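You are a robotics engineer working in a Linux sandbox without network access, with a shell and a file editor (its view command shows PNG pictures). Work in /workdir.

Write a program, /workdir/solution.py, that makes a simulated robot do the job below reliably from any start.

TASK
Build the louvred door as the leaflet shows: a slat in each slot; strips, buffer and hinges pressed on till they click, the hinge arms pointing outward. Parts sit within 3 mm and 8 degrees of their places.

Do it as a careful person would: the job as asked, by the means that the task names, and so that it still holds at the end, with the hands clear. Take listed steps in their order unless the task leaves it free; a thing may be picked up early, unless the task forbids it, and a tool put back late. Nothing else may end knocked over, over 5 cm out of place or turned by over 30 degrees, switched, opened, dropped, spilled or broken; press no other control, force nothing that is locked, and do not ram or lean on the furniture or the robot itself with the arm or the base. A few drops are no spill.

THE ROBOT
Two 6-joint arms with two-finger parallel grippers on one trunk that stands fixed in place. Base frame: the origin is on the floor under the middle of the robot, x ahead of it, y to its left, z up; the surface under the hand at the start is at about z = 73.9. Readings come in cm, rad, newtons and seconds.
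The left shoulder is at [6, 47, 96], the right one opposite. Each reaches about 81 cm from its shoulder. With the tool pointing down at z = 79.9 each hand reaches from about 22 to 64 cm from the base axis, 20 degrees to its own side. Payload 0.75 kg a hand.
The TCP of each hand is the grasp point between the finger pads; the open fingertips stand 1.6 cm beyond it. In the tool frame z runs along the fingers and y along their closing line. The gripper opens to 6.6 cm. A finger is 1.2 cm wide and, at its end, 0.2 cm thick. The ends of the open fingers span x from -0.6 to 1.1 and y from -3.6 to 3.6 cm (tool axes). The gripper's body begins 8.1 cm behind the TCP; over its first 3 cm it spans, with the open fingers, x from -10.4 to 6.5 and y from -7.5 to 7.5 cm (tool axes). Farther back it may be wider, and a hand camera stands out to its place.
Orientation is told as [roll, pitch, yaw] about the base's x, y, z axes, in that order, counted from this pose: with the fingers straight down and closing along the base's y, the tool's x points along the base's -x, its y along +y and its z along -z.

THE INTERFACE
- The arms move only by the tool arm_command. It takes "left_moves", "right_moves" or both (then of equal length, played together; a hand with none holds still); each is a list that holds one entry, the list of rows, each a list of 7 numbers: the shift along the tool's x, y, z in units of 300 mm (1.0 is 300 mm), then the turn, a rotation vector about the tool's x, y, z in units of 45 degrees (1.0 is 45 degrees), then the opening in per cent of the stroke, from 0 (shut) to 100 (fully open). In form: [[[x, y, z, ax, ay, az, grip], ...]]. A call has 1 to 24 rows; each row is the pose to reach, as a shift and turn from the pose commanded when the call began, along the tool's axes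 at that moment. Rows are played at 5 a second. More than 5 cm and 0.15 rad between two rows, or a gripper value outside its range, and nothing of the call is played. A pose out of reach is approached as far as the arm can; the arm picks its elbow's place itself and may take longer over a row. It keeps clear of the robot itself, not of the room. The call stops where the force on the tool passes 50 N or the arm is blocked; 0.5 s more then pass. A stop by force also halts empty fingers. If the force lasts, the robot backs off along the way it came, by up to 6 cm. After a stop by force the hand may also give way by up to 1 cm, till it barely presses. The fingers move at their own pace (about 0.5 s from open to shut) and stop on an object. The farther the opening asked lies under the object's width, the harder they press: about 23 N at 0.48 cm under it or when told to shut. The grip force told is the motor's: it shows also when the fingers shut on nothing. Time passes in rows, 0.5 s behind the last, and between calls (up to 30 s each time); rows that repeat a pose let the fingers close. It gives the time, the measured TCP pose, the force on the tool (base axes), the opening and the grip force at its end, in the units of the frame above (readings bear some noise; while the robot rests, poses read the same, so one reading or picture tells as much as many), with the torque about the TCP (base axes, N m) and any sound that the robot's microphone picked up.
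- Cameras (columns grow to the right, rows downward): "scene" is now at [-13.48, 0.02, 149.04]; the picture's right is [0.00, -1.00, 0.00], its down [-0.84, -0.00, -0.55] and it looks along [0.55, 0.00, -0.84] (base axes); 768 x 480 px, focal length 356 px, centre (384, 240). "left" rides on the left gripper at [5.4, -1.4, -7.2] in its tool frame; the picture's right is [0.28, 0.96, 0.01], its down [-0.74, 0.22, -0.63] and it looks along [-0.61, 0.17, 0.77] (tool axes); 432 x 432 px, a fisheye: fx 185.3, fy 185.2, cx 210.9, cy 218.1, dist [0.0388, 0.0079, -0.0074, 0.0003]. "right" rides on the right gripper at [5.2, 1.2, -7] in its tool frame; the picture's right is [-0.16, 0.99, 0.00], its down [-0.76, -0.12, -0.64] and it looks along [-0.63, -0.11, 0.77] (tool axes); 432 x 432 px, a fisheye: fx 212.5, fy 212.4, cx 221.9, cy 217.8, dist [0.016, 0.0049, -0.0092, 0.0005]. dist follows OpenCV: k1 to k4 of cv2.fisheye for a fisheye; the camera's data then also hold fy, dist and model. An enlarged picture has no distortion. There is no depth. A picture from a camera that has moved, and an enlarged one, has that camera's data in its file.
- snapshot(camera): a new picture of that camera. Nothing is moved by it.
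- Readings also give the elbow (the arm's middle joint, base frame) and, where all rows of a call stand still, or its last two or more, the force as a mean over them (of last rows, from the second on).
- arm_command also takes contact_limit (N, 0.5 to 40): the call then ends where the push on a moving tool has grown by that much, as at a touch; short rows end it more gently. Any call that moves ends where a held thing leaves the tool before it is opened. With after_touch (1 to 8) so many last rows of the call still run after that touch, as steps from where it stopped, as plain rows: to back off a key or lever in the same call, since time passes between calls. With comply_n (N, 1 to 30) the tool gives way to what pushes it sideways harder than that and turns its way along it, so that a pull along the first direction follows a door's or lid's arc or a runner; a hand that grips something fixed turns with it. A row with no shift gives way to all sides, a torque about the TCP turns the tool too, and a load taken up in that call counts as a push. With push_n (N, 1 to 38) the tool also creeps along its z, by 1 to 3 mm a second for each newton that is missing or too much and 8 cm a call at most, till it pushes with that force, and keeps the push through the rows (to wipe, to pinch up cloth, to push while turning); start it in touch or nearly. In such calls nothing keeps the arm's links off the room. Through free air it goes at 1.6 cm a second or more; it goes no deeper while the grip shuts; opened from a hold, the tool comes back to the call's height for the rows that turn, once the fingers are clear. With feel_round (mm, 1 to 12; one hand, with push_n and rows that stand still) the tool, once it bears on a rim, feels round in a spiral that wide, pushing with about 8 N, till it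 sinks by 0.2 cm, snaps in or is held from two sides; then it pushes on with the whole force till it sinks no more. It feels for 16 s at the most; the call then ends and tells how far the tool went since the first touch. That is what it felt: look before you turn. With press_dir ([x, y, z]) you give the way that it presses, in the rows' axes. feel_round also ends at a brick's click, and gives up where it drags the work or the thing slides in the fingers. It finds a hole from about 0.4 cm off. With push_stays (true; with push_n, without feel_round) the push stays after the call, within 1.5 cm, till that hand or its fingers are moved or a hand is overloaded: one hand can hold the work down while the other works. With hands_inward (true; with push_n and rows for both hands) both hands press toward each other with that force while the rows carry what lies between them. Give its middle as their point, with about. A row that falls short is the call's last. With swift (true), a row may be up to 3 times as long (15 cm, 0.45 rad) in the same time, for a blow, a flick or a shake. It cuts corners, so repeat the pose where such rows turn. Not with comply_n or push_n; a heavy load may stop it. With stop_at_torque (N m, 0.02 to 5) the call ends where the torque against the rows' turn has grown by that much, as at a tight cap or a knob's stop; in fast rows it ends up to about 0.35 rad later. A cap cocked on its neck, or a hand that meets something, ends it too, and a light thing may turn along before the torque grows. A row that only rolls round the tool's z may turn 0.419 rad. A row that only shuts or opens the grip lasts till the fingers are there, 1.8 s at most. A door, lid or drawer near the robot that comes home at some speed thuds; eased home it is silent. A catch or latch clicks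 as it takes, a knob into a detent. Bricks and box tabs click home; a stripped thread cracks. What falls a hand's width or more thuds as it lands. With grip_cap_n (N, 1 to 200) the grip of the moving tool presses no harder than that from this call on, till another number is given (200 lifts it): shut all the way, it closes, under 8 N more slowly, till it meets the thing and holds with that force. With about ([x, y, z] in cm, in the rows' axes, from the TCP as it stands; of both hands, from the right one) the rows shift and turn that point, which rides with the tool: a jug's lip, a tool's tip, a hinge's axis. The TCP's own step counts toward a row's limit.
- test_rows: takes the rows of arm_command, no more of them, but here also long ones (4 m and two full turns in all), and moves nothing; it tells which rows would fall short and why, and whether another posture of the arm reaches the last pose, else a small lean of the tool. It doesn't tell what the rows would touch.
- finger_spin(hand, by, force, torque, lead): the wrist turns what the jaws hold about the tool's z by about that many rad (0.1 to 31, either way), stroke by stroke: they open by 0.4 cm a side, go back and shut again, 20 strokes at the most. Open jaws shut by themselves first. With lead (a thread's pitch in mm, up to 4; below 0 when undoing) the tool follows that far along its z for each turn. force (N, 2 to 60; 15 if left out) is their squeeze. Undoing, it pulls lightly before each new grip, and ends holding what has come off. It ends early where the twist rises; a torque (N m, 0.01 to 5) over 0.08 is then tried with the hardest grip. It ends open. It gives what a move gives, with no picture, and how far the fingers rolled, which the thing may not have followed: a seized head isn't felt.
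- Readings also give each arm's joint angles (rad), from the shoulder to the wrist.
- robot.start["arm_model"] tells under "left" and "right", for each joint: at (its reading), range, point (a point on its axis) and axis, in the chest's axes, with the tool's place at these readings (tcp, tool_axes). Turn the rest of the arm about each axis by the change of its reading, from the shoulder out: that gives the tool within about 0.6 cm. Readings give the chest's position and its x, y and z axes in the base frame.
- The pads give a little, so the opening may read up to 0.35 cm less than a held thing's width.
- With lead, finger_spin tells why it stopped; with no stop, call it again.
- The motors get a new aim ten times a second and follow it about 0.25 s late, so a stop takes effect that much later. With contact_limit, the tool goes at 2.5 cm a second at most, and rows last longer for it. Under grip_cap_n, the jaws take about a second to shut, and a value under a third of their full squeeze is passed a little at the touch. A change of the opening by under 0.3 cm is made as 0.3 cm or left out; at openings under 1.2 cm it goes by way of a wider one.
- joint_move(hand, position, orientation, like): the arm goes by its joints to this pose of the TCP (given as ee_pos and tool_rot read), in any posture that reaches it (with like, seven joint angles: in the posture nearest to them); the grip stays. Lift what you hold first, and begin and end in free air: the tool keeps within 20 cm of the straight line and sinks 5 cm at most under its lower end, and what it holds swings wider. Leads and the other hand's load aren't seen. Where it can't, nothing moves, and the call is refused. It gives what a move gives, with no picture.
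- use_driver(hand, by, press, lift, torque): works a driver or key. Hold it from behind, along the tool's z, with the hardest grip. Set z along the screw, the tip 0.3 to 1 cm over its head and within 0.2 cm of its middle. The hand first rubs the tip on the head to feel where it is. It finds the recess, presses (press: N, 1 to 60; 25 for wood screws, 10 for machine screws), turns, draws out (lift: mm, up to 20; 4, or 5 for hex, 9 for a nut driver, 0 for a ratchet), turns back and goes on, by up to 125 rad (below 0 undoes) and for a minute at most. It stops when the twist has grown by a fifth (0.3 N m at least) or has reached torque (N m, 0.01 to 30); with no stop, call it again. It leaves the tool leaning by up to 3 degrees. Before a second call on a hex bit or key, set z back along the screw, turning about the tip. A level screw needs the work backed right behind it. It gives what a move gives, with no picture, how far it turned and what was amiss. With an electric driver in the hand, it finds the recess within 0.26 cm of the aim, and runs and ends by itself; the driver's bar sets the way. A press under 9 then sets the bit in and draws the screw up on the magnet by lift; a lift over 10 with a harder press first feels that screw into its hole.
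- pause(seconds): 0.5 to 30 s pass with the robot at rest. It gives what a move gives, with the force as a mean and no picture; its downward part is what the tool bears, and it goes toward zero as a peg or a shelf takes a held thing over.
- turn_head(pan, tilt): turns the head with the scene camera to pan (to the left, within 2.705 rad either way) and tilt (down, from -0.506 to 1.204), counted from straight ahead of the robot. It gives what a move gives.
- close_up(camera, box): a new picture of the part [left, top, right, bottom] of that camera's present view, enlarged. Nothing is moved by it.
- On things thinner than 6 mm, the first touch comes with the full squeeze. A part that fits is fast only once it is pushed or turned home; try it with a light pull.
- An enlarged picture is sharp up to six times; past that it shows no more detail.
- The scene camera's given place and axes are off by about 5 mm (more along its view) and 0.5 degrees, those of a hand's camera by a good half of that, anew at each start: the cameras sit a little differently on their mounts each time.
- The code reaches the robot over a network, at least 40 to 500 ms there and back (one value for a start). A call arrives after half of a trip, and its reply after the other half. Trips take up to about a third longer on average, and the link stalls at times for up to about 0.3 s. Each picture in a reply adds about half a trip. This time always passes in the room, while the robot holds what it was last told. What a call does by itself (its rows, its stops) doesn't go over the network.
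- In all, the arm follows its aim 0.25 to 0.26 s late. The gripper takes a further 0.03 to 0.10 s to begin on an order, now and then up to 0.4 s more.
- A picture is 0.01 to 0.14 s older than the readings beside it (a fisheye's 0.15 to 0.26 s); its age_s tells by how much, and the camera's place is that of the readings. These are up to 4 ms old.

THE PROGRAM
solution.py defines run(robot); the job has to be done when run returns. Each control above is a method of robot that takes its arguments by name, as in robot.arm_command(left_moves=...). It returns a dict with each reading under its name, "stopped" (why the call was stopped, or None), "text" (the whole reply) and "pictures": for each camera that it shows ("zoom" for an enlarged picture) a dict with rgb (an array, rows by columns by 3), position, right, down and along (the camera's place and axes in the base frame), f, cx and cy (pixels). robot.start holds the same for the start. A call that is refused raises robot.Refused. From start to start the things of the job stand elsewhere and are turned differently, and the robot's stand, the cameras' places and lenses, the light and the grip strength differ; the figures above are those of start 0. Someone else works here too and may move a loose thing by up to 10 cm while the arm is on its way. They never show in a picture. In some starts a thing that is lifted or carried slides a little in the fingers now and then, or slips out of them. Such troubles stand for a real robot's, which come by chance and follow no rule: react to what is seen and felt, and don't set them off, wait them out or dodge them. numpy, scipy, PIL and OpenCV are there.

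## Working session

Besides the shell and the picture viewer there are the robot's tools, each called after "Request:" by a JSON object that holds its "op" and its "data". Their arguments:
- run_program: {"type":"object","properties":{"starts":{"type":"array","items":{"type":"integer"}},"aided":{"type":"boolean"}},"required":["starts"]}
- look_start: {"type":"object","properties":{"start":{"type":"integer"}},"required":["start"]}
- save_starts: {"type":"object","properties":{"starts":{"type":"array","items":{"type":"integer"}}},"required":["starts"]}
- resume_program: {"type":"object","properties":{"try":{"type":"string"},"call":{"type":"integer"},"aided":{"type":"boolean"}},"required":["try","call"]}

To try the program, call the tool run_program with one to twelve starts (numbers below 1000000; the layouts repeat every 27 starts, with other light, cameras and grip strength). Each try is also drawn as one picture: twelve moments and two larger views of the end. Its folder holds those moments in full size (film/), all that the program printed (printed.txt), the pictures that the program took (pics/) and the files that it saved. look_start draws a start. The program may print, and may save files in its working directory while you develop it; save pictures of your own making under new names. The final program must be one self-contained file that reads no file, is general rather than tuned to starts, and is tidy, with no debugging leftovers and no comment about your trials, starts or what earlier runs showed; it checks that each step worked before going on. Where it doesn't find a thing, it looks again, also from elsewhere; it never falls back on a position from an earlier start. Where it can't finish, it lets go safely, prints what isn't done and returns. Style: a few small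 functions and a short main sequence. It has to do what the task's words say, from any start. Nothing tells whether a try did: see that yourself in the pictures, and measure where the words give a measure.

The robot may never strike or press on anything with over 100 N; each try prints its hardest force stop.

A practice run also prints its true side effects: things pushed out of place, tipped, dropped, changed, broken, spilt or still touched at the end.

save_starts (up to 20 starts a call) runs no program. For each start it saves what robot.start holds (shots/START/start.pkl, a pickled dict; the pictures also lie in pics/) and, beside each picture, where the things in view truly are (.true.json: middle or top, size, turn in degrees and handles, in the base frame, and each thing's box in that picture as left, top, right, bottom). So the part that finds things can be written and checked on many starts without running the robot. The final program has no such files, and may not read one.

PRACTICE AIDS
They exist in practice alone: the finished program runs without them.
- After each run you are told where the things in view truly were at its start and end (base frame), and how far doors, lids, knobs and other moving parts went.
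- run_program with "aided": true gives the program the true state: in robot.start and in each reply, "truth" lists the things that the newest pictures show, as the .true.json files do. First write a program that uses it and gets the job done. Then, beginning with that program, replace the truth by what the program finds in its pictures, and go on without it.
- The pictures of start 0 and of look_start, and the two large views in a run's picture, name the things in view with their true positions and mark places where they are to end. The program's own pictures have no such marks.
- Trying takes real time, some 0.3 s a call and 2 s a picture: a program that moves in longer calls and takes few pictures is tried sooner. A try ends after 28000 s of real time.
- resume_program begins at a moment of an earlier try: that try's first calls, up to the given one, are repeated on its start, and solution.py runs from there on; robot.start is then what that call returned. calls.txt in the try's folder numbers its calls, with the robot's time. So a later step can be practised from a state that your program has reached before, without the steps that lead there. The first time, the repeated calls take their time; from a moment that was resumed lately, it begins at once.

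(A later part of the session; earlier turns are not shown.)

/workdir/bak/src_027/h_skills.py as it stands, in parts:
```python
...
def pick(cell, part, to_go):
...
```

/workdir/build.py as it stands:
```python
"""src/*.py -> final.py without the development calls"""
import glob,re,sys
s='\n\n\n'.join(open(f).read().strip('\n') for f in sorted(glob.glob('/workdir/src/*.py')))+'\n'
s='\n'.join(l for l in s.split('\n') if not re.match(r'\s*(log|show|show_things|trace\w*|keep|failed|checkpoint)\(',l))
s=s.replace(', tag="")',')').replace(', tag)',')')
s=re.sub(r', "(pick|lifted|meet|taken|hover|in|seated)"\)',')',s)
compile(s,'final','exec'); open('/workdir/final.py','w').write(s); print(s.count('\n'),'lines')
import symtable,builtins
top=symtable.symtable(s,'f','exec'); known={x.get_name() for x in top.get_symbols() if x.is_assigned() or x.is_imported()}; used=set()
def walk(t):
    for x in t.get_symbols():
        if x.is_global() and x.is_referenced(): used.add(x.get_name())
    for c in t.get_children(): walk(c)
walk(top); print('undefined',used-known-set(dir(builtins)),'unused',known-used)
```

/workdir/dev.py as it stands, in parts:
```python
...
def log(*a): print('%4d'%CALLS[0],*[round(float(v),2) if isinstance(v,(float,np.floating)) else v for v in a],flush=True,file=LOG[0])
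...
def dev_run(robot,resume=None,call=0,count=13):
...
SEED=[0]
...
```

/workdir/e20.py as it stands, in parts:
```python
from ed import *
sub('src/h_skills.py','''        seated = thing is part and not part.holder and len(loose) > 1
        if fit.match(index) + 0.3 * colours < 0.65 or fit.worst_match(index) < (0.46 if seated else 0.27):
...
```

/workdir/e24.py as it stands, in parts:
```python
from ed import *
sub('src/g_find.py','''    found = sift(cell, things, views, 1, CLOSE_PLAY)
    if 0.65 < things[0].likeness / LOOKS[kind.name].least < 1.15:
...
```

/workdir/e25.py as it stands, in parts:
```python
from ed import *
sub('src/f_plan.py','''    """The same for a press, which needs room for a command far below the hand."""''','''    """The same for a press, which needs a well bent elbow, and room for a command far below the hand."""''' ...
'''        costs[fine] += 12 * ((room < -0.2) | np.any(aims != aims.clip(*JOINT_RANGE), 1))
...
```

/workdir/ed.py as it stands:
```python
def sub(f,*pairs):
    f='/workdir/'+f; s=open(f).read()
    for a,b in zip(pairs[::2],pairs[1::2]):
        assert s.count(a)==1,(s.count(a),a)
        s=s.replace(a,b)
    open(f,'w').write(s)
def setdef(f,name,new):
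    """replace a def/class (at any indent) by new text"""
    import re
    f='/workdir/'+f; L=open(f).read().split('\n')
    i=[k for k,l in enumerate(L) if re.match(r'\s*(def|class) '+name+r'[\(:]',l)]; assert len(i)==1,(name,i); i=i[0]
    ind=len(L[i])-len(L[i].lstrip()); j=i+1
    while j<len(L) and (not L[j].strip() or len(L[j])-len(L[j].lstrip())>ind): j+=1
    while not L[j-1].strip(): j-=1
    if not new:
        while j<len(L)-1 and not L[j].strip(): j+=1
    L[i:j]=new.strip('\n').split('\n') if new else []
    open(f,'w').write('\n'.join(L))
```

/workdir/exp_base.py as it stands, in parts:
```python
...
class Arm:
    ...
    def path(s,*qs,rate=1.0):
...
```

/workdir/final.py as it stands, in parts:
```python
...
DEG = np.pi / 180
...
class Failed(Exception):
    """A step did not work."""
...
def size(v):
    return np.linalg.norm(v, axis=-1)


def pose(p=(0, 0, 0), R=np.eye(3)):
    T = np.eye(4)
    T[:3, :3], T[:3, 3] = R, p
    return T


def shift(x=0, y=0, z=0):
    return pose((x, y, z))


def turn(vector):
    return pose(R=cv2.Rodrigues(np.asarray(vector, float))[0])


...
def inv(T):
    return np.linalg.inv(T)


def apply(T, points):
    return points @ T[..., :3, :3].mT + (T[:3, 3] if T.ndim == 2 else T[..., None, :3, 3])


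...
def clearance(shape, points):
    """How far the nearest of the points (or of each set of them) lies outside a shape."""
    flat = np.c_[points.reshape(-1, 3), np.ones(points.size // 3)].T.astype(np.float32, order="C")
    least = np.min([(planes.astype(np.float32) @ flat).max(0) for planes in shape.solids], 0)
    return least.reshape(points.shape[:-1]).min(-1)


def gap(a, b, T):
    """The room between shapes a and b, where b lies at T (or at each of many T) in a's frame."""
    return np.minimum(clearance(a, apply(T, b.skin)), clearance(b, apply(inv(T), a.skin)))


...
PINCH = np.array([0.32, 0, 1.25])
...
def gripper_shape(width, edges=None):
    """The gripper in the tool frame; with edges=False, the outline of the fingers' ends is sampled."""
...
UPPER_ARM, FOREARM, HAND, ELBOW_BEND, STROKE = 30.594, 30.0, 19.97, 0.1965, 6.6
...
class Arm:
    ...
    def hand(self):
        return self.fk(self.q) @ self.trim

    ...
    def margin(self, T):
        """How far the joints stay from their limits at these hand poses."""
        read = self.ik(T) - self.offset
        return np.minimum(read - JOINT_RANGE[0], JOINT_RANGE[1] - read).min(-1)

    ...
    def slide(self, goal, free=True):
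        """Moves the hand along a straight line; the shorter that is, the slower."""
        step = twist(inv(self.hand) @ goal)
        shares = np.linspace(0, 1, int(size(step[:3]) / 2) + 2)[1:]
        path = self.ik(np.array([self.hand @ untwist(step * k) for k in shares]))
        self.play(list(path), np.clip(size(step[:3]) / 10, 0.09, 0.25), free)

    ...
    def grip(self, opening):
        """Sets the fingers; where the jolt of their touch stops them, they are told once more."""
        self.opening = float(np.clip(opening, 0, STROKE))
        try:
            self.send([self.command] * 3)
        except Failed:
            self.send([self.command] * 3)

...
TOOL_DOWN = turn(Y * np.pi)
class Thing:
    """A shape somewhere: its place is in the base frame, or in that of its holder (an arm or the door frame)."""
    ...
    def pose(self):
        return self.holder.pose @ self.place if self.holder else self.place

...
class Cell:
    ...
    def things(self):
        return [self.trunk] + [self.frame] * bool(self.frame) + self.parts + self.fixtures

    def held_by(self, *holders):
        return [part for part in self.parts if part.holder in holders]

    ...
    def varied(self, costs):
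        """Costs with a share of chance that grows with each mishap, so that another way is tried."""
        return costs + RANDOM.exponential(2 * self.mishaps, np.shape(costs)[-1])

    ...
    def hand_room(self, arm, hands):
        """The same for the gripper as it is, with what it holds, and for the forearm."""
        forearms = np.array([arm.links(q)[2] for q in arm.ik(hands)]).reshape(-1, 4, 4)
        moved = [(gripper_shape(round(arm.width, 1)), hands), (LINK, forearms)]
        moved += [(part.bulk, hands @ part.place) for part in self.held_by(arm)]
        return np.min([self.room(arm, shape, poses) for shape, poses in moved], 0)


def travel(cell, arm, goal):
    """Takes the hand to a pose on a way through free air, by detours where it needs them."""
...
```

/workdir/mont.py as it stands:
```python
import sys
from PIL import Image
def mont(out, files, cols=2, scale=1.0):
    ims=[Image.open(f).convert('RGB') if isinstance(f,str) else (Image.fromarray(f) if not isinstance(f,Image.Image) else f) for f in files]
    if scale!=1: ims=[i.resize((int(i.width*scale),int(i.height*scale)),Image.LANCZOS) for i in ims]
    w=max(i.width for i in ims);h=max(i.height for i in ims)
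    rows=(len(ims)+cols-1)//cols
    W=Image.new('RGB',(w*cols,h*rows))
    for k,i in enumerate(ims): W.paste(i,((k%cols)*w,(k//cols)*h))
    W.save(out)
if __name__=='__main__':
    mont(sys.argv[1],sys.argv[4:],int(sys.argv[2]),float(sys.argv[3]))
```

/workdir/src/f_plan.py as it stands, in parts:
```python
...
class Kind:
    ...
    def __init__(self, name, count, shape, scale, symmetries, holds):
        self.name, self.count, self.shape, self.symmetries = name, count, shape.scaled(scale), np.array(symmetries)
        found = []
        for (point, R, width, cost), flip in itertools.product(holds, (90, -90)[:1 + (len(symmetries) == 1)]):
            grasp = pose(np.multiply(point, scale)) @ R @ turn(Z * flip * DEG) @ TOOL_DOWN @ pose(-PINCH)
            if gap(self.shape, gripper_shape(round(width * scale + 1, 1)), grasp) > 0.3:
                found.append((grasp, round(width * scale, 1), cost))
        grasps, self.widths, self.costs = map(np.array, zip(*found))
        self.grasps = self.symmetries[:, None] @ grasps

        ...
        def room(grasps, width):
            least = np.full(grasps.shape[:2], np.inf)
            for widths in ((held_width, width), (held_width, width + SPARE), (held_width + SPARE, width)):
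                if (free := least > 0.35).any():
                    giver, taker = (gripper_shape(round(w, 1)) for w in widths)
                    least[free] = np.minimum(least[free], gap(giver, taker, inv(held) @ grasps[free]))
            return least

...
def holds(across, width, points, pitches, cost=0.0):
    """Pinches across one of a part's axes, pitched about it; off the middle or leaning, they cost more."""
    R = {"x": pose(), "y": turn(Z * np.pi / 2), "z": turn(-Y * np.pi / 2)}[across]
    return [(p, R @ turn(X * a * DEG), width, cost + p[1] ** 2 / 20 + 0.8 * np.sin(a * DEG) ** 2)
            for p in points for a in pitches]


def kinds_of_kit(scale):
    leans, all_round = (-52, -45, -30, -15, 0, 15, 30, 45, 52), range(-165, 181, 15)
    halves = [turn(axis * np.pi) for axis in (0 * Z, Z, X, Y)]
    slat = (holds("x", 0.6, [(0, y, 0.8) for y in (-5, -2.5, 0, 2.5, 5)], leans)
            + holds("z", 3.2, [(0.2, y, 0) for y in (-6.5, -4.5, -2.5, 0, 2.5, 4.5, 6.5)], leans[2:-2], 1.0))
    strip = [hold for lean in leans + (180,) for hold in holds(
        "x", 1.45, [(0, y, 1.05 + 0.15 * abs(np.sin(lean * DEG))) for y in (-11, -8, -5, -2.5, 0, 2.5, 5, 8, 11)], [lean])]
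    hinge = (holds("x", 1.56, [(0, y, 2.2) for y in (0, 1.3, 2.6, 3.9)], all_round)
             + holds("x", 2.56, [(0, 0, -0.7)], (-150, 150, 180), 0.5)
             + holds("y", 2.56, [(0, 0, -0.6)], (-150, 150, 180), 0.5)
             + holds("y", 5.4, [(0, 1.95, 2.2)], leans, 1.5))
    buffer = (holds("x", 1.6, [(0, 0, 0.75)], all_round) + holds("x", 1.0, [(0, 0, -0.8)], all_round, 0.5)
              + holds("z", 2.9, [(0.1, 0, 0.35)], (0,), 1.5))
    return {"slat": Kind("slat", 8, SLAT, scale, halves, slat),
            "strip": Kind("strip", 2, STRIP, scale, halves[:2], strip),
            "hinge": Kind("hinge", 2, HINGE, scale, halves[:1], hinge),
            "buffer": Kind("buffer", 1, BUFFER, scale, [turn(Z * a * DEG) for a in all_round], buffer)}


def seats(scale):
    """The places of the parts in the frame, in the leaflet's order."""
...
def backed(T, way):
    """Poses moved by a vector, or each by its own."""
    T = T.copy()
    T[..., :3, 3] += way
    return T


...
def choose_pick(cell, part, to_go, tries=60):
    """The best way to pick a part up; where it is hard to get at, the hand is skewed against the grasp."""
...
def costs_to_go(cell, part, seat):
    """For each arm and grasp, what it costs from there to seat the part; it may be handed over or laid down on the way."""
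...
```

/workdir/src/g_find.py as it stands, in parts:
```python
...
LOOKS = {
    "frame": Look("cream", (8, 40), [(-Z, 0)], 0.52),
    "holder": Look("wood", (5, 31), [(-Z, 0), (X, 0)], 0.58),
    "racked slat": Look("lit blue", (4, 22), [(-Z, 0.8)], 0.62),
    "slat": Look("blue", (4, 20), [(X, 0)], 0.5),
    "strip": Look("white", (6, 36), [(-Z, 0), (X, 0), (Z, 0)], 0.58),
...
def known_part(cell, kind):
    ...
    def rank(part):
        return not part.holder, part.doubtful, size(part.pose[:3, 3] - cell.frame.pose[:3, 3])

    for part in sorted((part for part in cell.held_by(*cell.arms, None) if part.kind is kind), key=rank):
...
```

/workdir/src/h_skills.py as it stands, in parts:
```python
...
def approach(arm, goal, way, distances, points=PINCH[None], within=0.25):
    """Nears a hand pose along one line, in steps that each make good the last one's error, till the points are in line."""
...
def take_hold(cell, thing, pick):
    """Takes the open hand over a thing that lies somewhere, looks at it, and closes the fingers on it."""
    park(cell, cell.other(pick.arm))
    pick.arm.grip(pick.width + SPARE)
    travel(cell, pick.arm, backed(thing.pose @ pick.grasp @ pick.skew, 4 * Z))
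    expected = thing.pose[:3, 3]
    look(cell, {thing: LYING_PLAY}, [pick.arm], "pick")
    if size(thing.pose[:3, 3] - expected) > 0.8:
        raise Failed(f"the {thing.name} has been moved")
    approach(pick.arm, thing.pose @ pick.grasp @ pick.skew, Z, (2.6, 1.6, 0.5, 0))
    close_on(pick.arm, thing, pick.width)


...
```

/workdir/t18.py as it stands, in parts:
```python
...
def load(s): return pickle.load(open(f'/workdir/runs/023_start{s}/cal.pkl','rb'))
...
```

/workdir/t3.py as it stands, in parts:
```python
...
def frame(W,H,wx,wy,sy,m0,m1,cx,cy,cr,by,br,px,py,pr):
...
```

View /workdir/v.png

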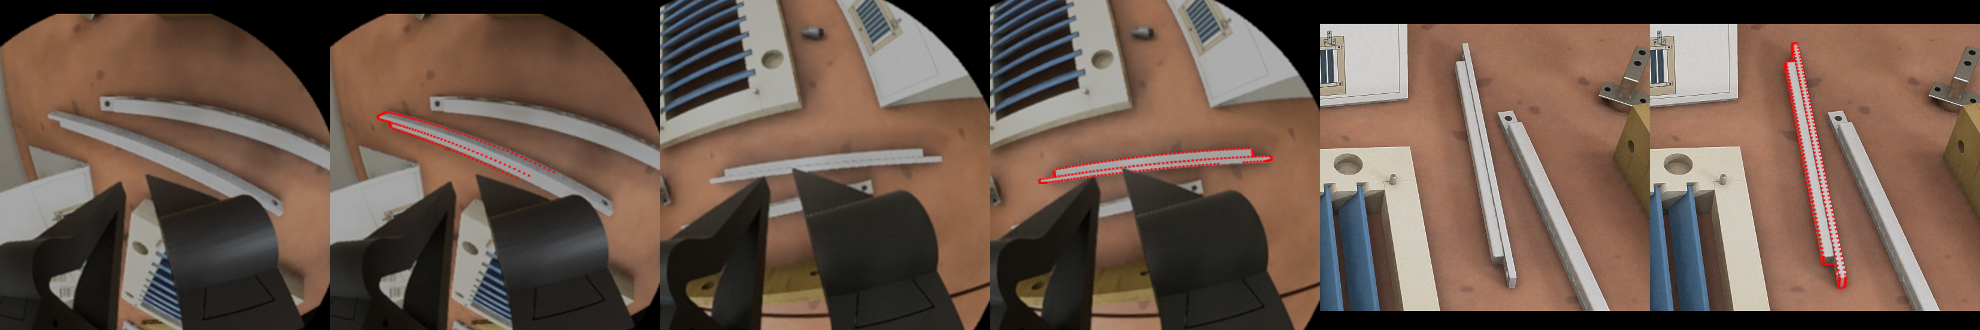

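```bash
cd /workdir && cat > e26.py <<'E'
from ed import *
sub('src/f_plan.py','''        for (point, R, width, cost), flip in itertools.product(holds, (90, -90)[:1 + (len(symmetries) == 1)]):
            grasp = pose(np.multiply(point, scale)) @ R @ turn(Z * flip * DEG) @ TOOL_DOWN @ pose(-PINCH)
            if gap(self.shape, gripper_shape(round(width * scale + 1, 1)), grasp) > 0.3:
''','''        for flip, (point, R, width, cost) in itertools.product((90, -90), holds):
            grasp = pose(np.multiply(point, scale)) @ R @ turn(Z * flip * DEG) @ TOOL_DOWN @ pose(-PINCH)
            new = all(np.abs(self.symmetries @ grasp - known).max((1, 2)).min() > 1e-3 for known, _, _ in found)
            if new and gap(self.shape, gripper_shape(round(width * scale + 1, 1)), grasp) > 0.3:
''','''[lean])]
''','''[lean])]
    strip += holds("z", 1.55, [(-0.15, y, 0.78) for y in (-10, -6, -3, 0, 3, 6, 10)], (-45, -22, 0, 22, 45), 0.5)
''')
sub('src/g_find.py','''        return not part.holder, part.doubtful, size(part.pose[:3, 3] - cell.frame.pose[:3, 3])
''','''        return not part.holder, part.doubtful, *cell.varied([size(part.pose[:3, 3] - cell.frame.pose[:3, 3]) / 2])
''')
E
python e26.py; python build.py; cat > t75.py <<'E'
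"""can each kind be picked and seated from each rest? t75.py run kinds"""
from dev import *
import dev
dev.log=lambda *a:None
cell=pickle.load(open(sys.argv[1],'rb'))
cell=cell[0] if isinstance(cell,tuple) else cell
t0=time.time(); cell.kinds=kinds_of_kit(cell.scale); print({k:v.grasps.shape[:2] for k,v in cell.kinds.items()},time.time()-t0)
cell.mishaps=0; rng=np.random.default_rng(1)
S=seats(cell.scale); mounted=cell.held_by(cell.frame)
for name,si in (('slat',7),('strip',8),('hinge',10),('buffer',12)):
    if name not in sys.argv[2]: continue
    kind=cell.kinds[name]; t0=time.time(); kind.swaps; print(name,'swaps',time.time()-t0)
    cell.parts=mounted[:si]
    for down in [d for d,_ in LOOKS[name].rests]+{'slat':[-Z],'strip':[-X],'hinge':[],'buffer':[Z,-Z]}[name]:
        R=pose(R=Rotation.align_vectors(-Z,down)[0].as_matrix()); R[2,3]=cell.table-apply(R,kind.shape.skin)[:,2].min()
        out=[]
        while len(out)<8:
            T=shift(rng.uniform(25,65),rng.uniform(-45,30))@turn(Z*rng.uniform(-3.14,3.14))@R
            if cell.room(cell.arms[0],kind.shape,backed(T,0.7*Z)[None])[0]<.6: continue
            p=Thing(name,kind.shape,T); p.kind=kind; cell.parts.append(p)
            out.append(choose_pick(cell,p,costs_to_go(cell,p,S[si][1])).cost); cell.parts.pop()
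        print(name,np.round(down,1),np.round(out),flush=True)
E
(python t75.py runs/039_start199/k0691_about.pkl slat,strip,buffer > o_0.txt 2>&1 &  python t75.py runs/039_start199/k0691_about.pkl hinge > o_1.txt 2>&1; wait); cat o_0.txt o_1.txt
```

```text
1957 lines
undefined set() unused {'run'}
{'slat': (4, 77), 'strip': (2, 137), 'hinge': (1, 162), 'buffer': (24, 29)} 0.27744507789611816
slat swaps 1.1159744262695312
slat [1. 0. 0.] [inf inf inf inf inf inf inf inf]
slat [-0. -0. -1.] [2. 2. 3. 2. 3. 2. 2. 2.]
strip swaps 1.6465144157409668
strip [-0. -0. -1.] [2. 2. 3. 2. 2. 2. 2. 4.]
strip [1. 0. 0.] [6. 6. 7. 7. 6. 6. 6. 7.]
strip [0. 0. 1.] [ 8.  7.  8.  7. inf  7.  8.  8.]
strip [-1. -0. -0.] [ 7.  6.  6.  6. 10. 11.  7. 11.]
buffer swaps 0.9300994873046875
buffer [1. 0. 0.] [21. 13. 13. 13. 23. 13. 14. 52.]
buffer [0. 0. 1.] [6. 7. 6. 6. 7. 6. 7. 6.]
buffer [-0. -0. -1.] [2. 2. 3. 2. 2. 2. 6. 2.]
{'slat': (4, 77), 'strip': (2, 137), 'hinge': (1, 162), 'buffer': (24, 29)} 0.27956414222717285
hinge swaps 0.9981162548065186
hinge [-0. -0. -1.] [ 1. 14.  6.  7.  8.  8. 10. 10.]
hinge [ 0.   0.6 -0.8] [19.  1. 14. 11. 14. 13.  7. 13.]
hinge [ 0.3  0.6 -0.8] [14. 14.  2. 14. 10.  8. 14. 14.]
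hinge [-0.3  0.6 -0.8] [10. 14.  8. 15. 15. 20.  8.  2.]
hinge [0.9 0.  0.5] [ 5. 12.  5.  9.  6. 11.  9. inf]
hinge [-0.9  0.   0.5] [ 7.  6.  7. 38. 15.  5.  8. 10.]
hinge [0. 0. 1.] [5. 5. 5. 5. 6. 5. 6. 5.]
hinge [ 0.  -1.   0.2] [ 6. 10.  6.  6.  6.  6.  6.  6.]
hinge [-0. -0. -1.] [6. 3. 6. 6. 6. 7. 6. 6.]
```

```bash
cd /workdir && grep -h -E "pick (left|right) w(2\.9|3\.[0-4]) at \[ ?-?0\.2" -A6 runs/03*/log.txt | sed -E 's/ +/ /g; s/\b0\.([0-9])/.\1/g; s/\[ /[/g' | grep -E "pick (l|r)|closed|lifted|FAIL" | cut -c1-130 | head -60; grep -n '"z", 3.2' bak/*/f_plan.py
```

```text
 331 pick left w3.3 at [.2 -2.6 0. ] z[1. .3 -0. ] x[.3 -1. -0. ] 9.27 0 [0. 0. 0.]
 342 FAILED something is in the left hand's way
 361 pick right w3.3 at [.2 -2.6 0. ] z[1. .3 -0. ] x[.3 -1. -0. ] 12.34 0 [0. 0. 0.]
 371 closed 3.19 3.3
 375 look lifted [.83] 107/128 34/41 w77 like .9 [-.17 .01 .06 .01 -.01 -.01]
 512 pick left w3.3 at [.2 -2.6 0. ] z[1. 0. -0.] x[0. -1. -0.] 19.4 7 [.009 -.067 -.141]
 513 pick left w3.1 at [-15.5 0. -.5] z[0. .5 -.9] x[-0. -.9 -.5] .8 0 [0. 0. 0.]
 513 pick right w3.1 at [15.5 0. -.5] z[0. .3 -1. ] x[-0. -1. -.3] 1.07 0 [0. 0. 0.]
 513 pick left w3.3 at [.2 2.6 0. ] z[1. 0. -0.] x[0. -1. -0.] 32.98 0 [0. 0. 0.]
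 513 pick left w3.3 at [.2 2.6 0. ] z[1. 0. -0.] x[0. -1. -0.] 16.04 1 [-.003 -.008 .05 ]
 513 pick left w3.3 at [.2 2.6 0. ] z[1. 0. -0.] x[0. -1. -0.] 15.22 6 [-.009 .01 .009]
 513 pick left w3.3 at [.2 2.6 0. ] z[1. 0. -0.] x[0. -1. -0.] 31.23 0 [0. 0. 0.]
 513 pick left w3.3 at [.2 -2.6 0. ] z[1. 0. -0.] x[0. -1. -0.] 15.41 2 [.018 0. -.131]
 513 pick left w3.3 at [.2 2.6 0. ] z[1. 0. -0.] x[0. -1. -0.] 35.22 0 [0. 0. 0.]
 513 pick left w3.3 at [.2 2.6 0. ] z[1. 0. -0.] x[0. -1. -0.] 15.58 3 [-.005 .031 -.082]
 513 pick left w3.3 at [.2 2.6 0. ] z[1. 0. -0.] x[0. -1. -0.] 31.18 0 [0. 0. 0.]
 513 pick left w3.3 at [.2 2.6 0. ] z[1. 0. -0.] x[0. -1. -0.] 23.26 1 [-.017 .005 -.036]
 513 pick left w3.3 at [.2 -2.6 0. ] z[1. 0. -0.] x[0. -1. -0.] 16.57 7 [.01 -.055 -.139]
 524 closed 3.37 3.3
 528 look lifted [.87] 111/129 54/58 w82 like 1.0 [.05 -0. .26 .01 .06 .13]
 318 pick right w3.0 at [.2 -2.3 0. ] z[1. .3 -0. ] x[.3 -1. -0. ] 11.71 0 [0. 0. 0.]
 328 closed 2.91 3.0
 332 look lifted [.88] 113/129 37/40 w83 like .84 [0. -.02 .04 .02 -.02 -.01]
 869 pick right w3.0 at [.2 0. 0. ] z[.9 .5 -0. ] x[.5 -.9 -0. ] 13.17 0 [0. 0. 0.]
 879 closed 3.35 3.0
 883 look lifted [.78] 88/116 53/62 w75 like .98 [.29 0. .23 -.01 .04 .03]
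 491 pick left w3.1 at [.2 2.4 0. ] z[1. -.3 -0. ] x[-.3 -1. -0. ] 11.81 0 [0. 0. 0.]
 501 closed 2.99 3.1
 505 look lifted [.89] 109/126 87/94 w85 like .88 [-.06 0. .06 -.03 .01 -.01]
 487 pick left w3.0 at [.2 0. 0. ] z[1. .3 -0. ] x[.3 -1. -0. ] 12.25 0 [0. 0. 0.]
 497 closed 2.91 3.0
 501 look lifted [.84] 111/128 67/83 w69 like .98 [-.06 .03 -.23 -.02 .01 0. ]
 693 pick left w3.0 at [.2 2.4 0. ] z[1. 0. -0.] x[0. -1. -0.] 8.25 0 [0. 0. 0.]
 703 closed 2.89 3.0
 707 look lifted [.85] 82/99 35/36 w80 like .62 [-.04 0. -.09 -0. .02 -.01]
 644 pick left w3.2 at [.2 -2.5 0. ] z[1. 0. -0.] x[0. -1. -0.] 36.35 10 [.153 .03 -.046]
 645 pick left w3.0 at [-15. 0. -.5] z[0. 0. -1.] x[-0. -1. -0.] .42 0 [0. 0. 0.]
 645 pick right w3.0 at [15. 0. -.5] z[0. .3 -1. ] x[-0. -1. -.3] .84 0 [0. 0. 0.]
 645 pick left w3.2 at [.2 2.5 0. ] z[1. 0. -0.] x[0. -1. -0.] 35.92 3 [-.163 .072 -.124]
 645 pick left w3.2 at [.2 2.5 0. ] z[1. 0. -0.] x[0. -1. -0.] 35.35 17 [-.168 .063 .192]
 645 pick left w3.2 at [.2 -2.5 0. ] z[1. 0. -0.] x[0. -1. -0.] 36.08 8 [.15 -.043 .023]
 656 closed 3.09 3.2
 660 look lifted [.9] 112/129 86/89 w84 like .89 [-.08 -0. .22 .01 .04 -.02]
 152 pick left w3.0 at [.2 2.4 0. ] z[1. 0. -0.] x[0. -1. -0.] 14.11 9 [.213 .071 .078]
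 162 closed 2.94 3.0
 166 look lifted [.7] 75/101 73/107 w66 like 1.0 [-.03 .02 .2 0. -.06 -.07]
 355 pick right w3.1 at [.2 -2.4 0. ] z[1. .3 -0. ] x[.3 -1. -0. ] 8.32 0 [0. 0. 0.]
 365 closed 3.02 3.1
 369 look lifted [.82] 98/130 87/95 w74 like .93 [.13 -0. .27 -.01 0. -0. ]
 640 pick left w3.2 at [.2 2.5 0. ] z[1. -.3 -0. ] x[-.3 -1. -0. ] 40.08 7 [.049 .014 -.172]
 642 pick left w3.0 at [-14.8 0. -.5] z[0. -.3 -1. ] x[-0. -1. .3] .66 0 [0. 0. 0.]
 642 pick right w3.0 at [14.8 0. -.5] z[0. .3 -1. ] x[-0. 1. .3] 1.9 0 [0. 0. 0.]
 642 pick left w3.2 at [.2 2.5 0. ] z[.9 -.5 -0. ] x[-.5 -.9 -0. ] 18.0 7 [-.261 -.114 -.093]
 642 pick left w3.2 at [.2 2.5 0. ] z[1. -.3 -0. ] x[-.3 -1. -0. ] 14.27 2 [.087 -.01 -.157]
 642 pick left w3.2 at [.2 -2.5 0. ] z[.9 -.5 -0. ] x[-.5 -.9 -0. ] 14.48 0 [0. 0. 0.]
 642 pick left w3.2 at [.2 2.5 0. ] z[.9 -.5 -0. ] x[-.5 -.9 -0. ] 16.67 14 [-.237 -.089 -.12 ]
 653 closed 2.94 3.0
 665 pick left w3.2 at [.2 -2.5 0. ] z[.9 .5 -0. ] x[.5 -.9 -0. ] 12.17 0 [0. 0. 0.]
 671 FAILED the slat is not where it should be
 702 pick left w3.2 at [.2 -2.5 0. ] z[1. 0. -0.] x[0. -1. -0.] 42.92 8 [.028 -.01 -.079]
bak/src_021/f_plan.py:48:            + holds("z", 3.2, [(0.2, y, 0) for y in (-2.5, 0, 2.5)], leans[2:-2], 1.0))
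bak/src_026/f_plan.py:48:            + holds("z", 3.2, [(0.2, y, 0) for y in (-2.5, 0, 2.5)], leans[2:-2], 1.0))
bak/src_027/f_plan.py:55:            + holds("z", 3.2, [(0.2, y, 0) for y in (-2.5, 0, 2.5)], leans[2:-2], 1.0))
bak/src_028/f_plan.py:59:            + holds("z", 3.2, [(0.2, y, 0) for y in (-2.5, 0, 2.5)], leans[2:-2], 1.0))
bak/src_031/f_plan.py:59:            + holds("z", 3.2, [(0.2, y, 0) for y in (-2.5, 0, 2.5)], leans[2:-2], 1.0))
bak/src_033/f_plan.py:59:            + holds("z", 3.2, [(0.2, y, 0) for y in (-2.5, 0, 2.5)], leans[2:-2], 1.0))
bak/src_034/f_plan.py:59:            + holds("z", 3.2, [(0.2, y, 0) for y in (-2.5, 0, 2.5)], leans[2:-2], 1.0))
bak/src_035/f_plan.py:59:            + holds("z", 3.2, [(0.2, y, 0) for y in (-6.5, -4.5, -2.5, 0, 2.5, 4.5, 6.5)], leans[2:-2], 1.0))
bak/src_036/f_plan.py:59:            + holds("z", 3.2, [(0.2, y, 0) for y in (-6.5, -4.5, -2.5, 0, 2.5, 4.5, 6.5)], leans[2:-2], 1.0))
bak/src_038/f_plan.py:59:            + holds("z", 3.2, [(0.2, y, 0) for y in (-6.5, -4.5, -2.5, 0, 2.5, 4.5, 6.5)], leans[2:-2], 1.0))
bak/src_039/f_plan.py:59:            + holds("z", 3.2, [(0.2, y, 0) for y in (-6.5, -4.5, -2.5, 0, 2.5, 4.5, 6.5)], leans[2:-2], 1.0))
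bak/src_e4/f_plan.py:58:            + holds("z", 3.2, [(0.2, y, 0) for y in (-2.5, 0, 2.5)], leans[2:-2], 1.0))
```

```bash
cd /workdir && grep -n "least = points" bak/*/e_cell.py src/e_cell.py; grep -n "^PINCH" bak/*/c_shapes.py; grep -E "pick (left|right) w(2\.9|3\.[0-4]) at \[ ?-?0\.2" runs/03[3-9]*/log.txt | sed -E 's/ +/ /g; s/\b0\.([0-9])/.\1/g; s/\[ /[/g' | cut -c1-150 | awk '!s[$1 $2]++'; grep -n "def holds" -A6 bak/src_031/f_plan.py;  grep -n "def reach_costs" -A10 bak/src_031/f_plan.py
```

```text
bak/src_021/e_cell.py:118:        least = points[..., 2].min(1) - self.table
bak/src_026/e_cell.py:122:        least = points[..., 2].min(1) - self.table
bak/src_027/e_cell.py:126:        least = points[..., 2].min(1) - self.table
bak/src_028/e_cell.py:129:        least = points[..., 2].min(1) - min([self.table] + [thing.skin[:, 2].min() for thing in but])
bak/src_031/e_cell.py:129:        least = points[..., 2].min(1) - min([self.table] + [thing.skin[:, 2].min() for thing in but])
bak/src_033/e_cell.py:128:        least = points[..., 2].min(1) - min([self.table] + [thing.skin[:, 2].min() for thing in but])
bak/src_034/e_cell.py:130:        least = points[..., 2].min(1) - min([self.table] + [thing.skin[:, 2].min() for thing in but])
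bak/src_035/e_cell.py:130:        least = points[..., 2].min(1) - min([self.table] + [thing.skin[:, 2].min() for thing in but])
bak/src_036/e_cell.py:130:        least = points[..., 2].min(1) - min([self.table] + [thing.skin[:, 2].min() for thing in but])
bak/src_038/e_cell.py:130:        least = points[..., 2].min(1) - min([self.table] + [thing.skin[:, 2].min() for thing in but])
bak/src_039/e_cell.py:130:        least = points[..., 2].min(1) - min([self.table] + [thing.skin[:, 2].min() for thing in but])
bak/src_e4/e_cell.py:129:        least = points[..., 2].min(1) - self.table
src/e_cell.py:130:        least = points[..., 2].min(1) - min([self.table] + [thing.skin[:, 2].min() for thing in but])
bak/src_021/c_shapes.py:8:PINCH = np.array([0.32, 0, 1.25])
bak/src_026/c_shapes.py:8:PINCH = np.array([0.32, 0, 1.25])
bak/src_027/c_shapes.py:7:PINCH = np.array([0.32, 0, 1.25])
bak/src_028/c_shapes.py:8:PINCH = np.array([0.32, 0, 1.25])
bak/src_031/c_shapes.py:8:PINCH = np.array([0.32, 0, 1.25])
bak/src_033/c_shapes.py:8:PINCH = np.array([0.32, 0, 1.25])
bak/src_034/c_shapes.py:8:PINCH = np.array([0.32, 0, 1.25])
bak/src_035/c_shapes.py:8:PINCH = np.array([0.32, 0, 1.25])
bak/src_036/c_shapes.py:8:PINCH = np.array([0.32, 0, 1.25])
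bak/src_038/c_shapes.py:8:PINCH = np.array([0.32, 0, 1.25])
bak/src_039/c_shapes.py:8:PINCH = np.array([0.32, 0, 1.25])
bak/src_e4/c_shapes.py:8:PINCH = np.array([0.32, 0, 1.25])
runs/034_start124/log.txt: 640 pick left w3.2 at [.2 2.5 0. ] z[1. -.3 -0. ] x[-.3 -1. -0. ] 40.08 7 [.049 .014 -.172]
runs/034_start124/log.txt: 642 pick left w3.2 at [.2 2.5 0. ] z[.9 -.5 -0. ] x[-.5 -.9 -0. ] 18.0 7 [-.261 -.114 -.093]
runs/034_start124/log.txt: 665 pick left w3.2 at [.2 -2.5 0. ] z[.9 .5 -0. ] x[.5 -.9 -0. ] 12.17 0 [0. 0. 0.]
runs/034_start124/log.txt: 702 pick left w3.2 at [.2 -2.5 0. ] z[1. 0. -0.] x[0. -1. -0.] 42.92 8 [.028 -.01 -.079]
runs/034_start124/log.txt: 703 pick left w3.2 at [.2 -2.5 0. ] z[.9 .5 -0. ] x[.5 -.9 -0. ] 42.01 49 [.398 .026 -.372]
runs/034_start124/log.txt: 729 pick left w3.2 at [.2 2.5 0. ] z[1. -.3 -0. ] x[-.3 -1. -0. ] 41.6 40 [.345 -.119 .324]
runs/034_start124/log.txt: 730 pick left w3.2 at [.2 -2.5 0. ] z[1. .3 -0. ] x[.3 -1. -0. ] 46.18 35 [.039 .116 -.116]
runs/038_start193/log.txt: 531 pick right w3.1 at [.2 4.4 0. ] z[1. 0. -0.] x[0. -1. -0.] 9.16 0 [0. 0. 0.]
48:def holds(across, width, points, pitches, cost=0.0):
49-    """Pinches across one of a part's axes, pitched about it; off the middle or leaning, they cost more."""
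50-    R = {"x": pose(), "y": turn(Z * np.pi / 2), "z": turn(-Y * np.pi / 2)}[across]
51-    return [(p, R @ turn(X * a * DEG), width, cost + p[1] ** 2 / 20 + 0.8 * np.sin(a * DEG) ** 2)
52-            for p in points for a in pitches]
53-
54-
91:def reach_costs(cell, arm, hands, way, width, but):
92-    """What it costs to bring the hand to each pose from the side that way points to. To graze something costs much."""
93-    margin = np.minimum(arm.margin(hands), arm.margin(backed(hands, 4 * way)))
94-    room = np.full(margin.shape, -np.inf)
95-    room[margin > 0.03] = cell.room(arm, gripper_shape(round(width, 1)), hands[margin > 0.03], but)
96-    tight = 0.3 / room.clip(0.05) + (room < 0.05) * (AWKWARD_COST - 50 * room.clip(-1))
97-    stretch = (1.1 - arm.ik(hands)[..., 2]).clip(0)
98-    return np.where(room > -0.25, 0.15 / margin.clip(0.03) + tight + 4 * stretch ** 2, np.inf)
99-
100-
101-def press_costs(cell, arm, hands, width, part):
```

```bash
cd /workdir && for r in 031_start27:331 031_start27:512 031_start30:318 031_start30:869 031_start31:491 031_start32:487 031_start34:693 032_start32:152 032_start46:355 038_start193:531; do d=${r%:*}; c=${r#*:}; echo $r $(grep -m1 calibrated runs/$d/log.txt | sed -E 's/.*\] ([0-9.]+) ([0-9.]+) \[.*/s=\1 table=\2/') $(grep -E "^ *$c find slat" runs/$d/log.txt | tail -1| sed -E 's/.*\] +\[/[/'); done; grep -n "def gname" -A3 dev.py
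```

```text
031_start27:331 s=1.03 table=74.0 [45.4 -3.1 76.1]
031_start27:512 s=1.03 table=74.0 [46.5 4.2 74.5]
031_start30:318 s=0.94 table=74.85 [33.1 -0.3 77. ]
031_start30:869 s=0.94 table=74.85 [47.1 -1.1 78.2]
031_start31:491 s=0.97 table=74.82 [26.8 39.6 77.1]
031_start32:487 s=0.94 table=74.15 [49.2 48.4 75.9]
031_start34:693 s=0.94 table=74.64 [39.7 9. 78.3]
032_start32:152 s=0.94 table=74.19 [34.3 8.2 77.7]
032_start46:355 s=0.98 table=73.63 [44.1 -7.8 75.8]
038_start193:531 s=0.97 table=74.9 [34.6 2.7 78.4]
87:def gname(kind,j):
88-    g=kind.grasps[0,j]; p=apply(g,PINCH); z=g[:3,2]
89-    return 'w%.1f at %s z%s x%s'%(kind.widths[j],p.round(1),z.round(1),g[:3,0].round(1))
90-TRACE=[]
```

```bash
cd /workdir && cat > e27.py <<'E'
from ed import *
sub('src/f_plan.py','''    slat = (holds("x", 0.6, [(0, y, 0.8) for y in (-5, -2.5, 0, 2.5, 5)], leans)
            + holds("z", 3.2, [(0.2, y, 0) for y in (-6.5, -4.5, -2.5, 0, 2.5, 4.5, 6.5)], leans[2:-2], 1.0))
''','''    slat = holds("x", 0.6, [(0, y, 0.8) for y in (-5, -2.5, 0, 2.5, 5)], leans)
    for depth, cost in ((0.1, 1.0), (-0.25, 2.5)):
        slat += holds("z", 3.2, [(depth, y, 0) for y in (-6.5, -4.5, -2.5, 0, 2.5, 4.5, 6.5)], leans[2:-2], cost)
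''')
sub('src/h_skills.py','''    approach(pick.arm, thing.pose @ pick.grasp @ pick.skew, Z, (2.6, 1.6, 0.5, 0))
''','''    by_thin_edges = thing.name == "slat" and pick.width > 1
    approach(pick.arm, thing.pose @ pick.grasp @ pick.skew, Z, (2.6, 1.6, 0.5, -0.35 if by_thin_edges else 0))
''')
E
python e27.py; python build.py; cat >> dev.py <<'E'

def with_bench_drops(robot):
    """lets parts fall on the bare bench after they are picked up"""
    rng=np.random.default_rng(int(abs(sum(robot.start['left_ee_pos'])*1e4))+SEED[0]); pu=pick_up
    plan={int(rng.integers(0,4)),int(rng.integers(4,8)),8,9,int(rng.integers(10,12))}
    def dropping(cell,part,seat):
        pu(cell,part,seat); i=len(cell.held_by(cell.frame)); arm=part.holder
        if i not in plan: return
        plan.remove(i); H=[]
        for _ in range(2500):
            T=shift(rng.uniform(30,58),rng.uniform(-15,55)*arm.side)@turn([*rng.normal(0,.6,2),0])@turn(Z*rng.uniform(-3.14,3.14))@TOOL_DOWN
            T[2,3]=cell.table+rng.uniform(5,9)-apply(T@part.place,part.shape.skin)[:,2].min(); H.append(T)
        H=np.array(H); H=H[arm.margin(H)>.2]; H=H[cell.hand_room(arm,H)>2]
        P=apply(H@part.place,part.shape.skin); P[...,2]=cell.table+.8
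        free=np.min([clearance(t.bulk,apply(inv(t.pose),P)) for t in cell.things() if t is not part],0)
        k=np.argmax(free.clip(None,3)+(P[...,0].min(1)>20)+(part.name=='strip')*np.abs(H[:,2,1]).clip(0,.8))
        travel(cell,arm,H[k]); log('DROP',part.name,part.pose[:3,3],free[k]); print(CALLS[0],'DROP',part.name)
        arm.grip(min(arm.width+2.5,STROKE)); arm.slide(arm.hand@shift(z=-3)); arm.grip(0); cell.robot.robot.pending=part.name; raise Failed('dropped')
    globals()['pick_up']=dropping
E
cat > sol_bench.py <<'E'
import sys; sys.path.insert(0,'/workdir')
import dev
def run(robot):
    dev.with_bench_drops(robot); dev.dev_run(robot)
E
python t75.py runs/039_start199/k0691_about.pkl slat; grep -n "pending" dev.py
```

```text
1959 lines
undefined set() unused {'run'}
{'slat': (4, 112), 'strip': (2, 137), 'hinge': (1, 162), 'buffer': (24, 29)} 0.3145887851715088
slat swaps 3.0331475734710693
slat [1. 0. 0.] [10. 10. 11. 12. 12. 10. 12. 10.]
slat [-0. -0. -1.] [2. 2. 3. 2. 3. 2. 2. 2.]
140:    def __init__(s,robot): s.r=robot; s.start=robot.start; s.Refused=robot.Refused; s.truth=s.scene_truth=s.pending=None
146:            if r.get('truth') and k=={'camera':'scene'}: s.scene_truth=r['truth']; s.pending and log('   NOW',[(t['centre'],t['yaw'],t['tilt']) for t in r['truth'] if t['name']==TN[s.pending] and not (s.pending=='slat' and t['tilt'] in (54,55,56,89,90,91,124,125,126))]); s.pending=None
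185:                arm.grip(min(arm.width+1.5,STROKE)); arm.grip(0); cell.robot.robot.pending=held[0].name; raise Failed('dropped')
204:                arm.grip(min(arm.width+1.,STROKE)); arm.grip(0); cell.robot.robot.pending=held[0].name; raise Failed('dropped')
237:        arm.grip(min(arm.width+2.5,STROKE)); arm.slide(arm.hand@shift(z=-3)); arm.grip(0); cell.robot.robot.pending=part.name; raise Failed('dropped')
```

```bash
cd /workdir && cp sol_bench.py solution.py
```

```text
(no output)
```

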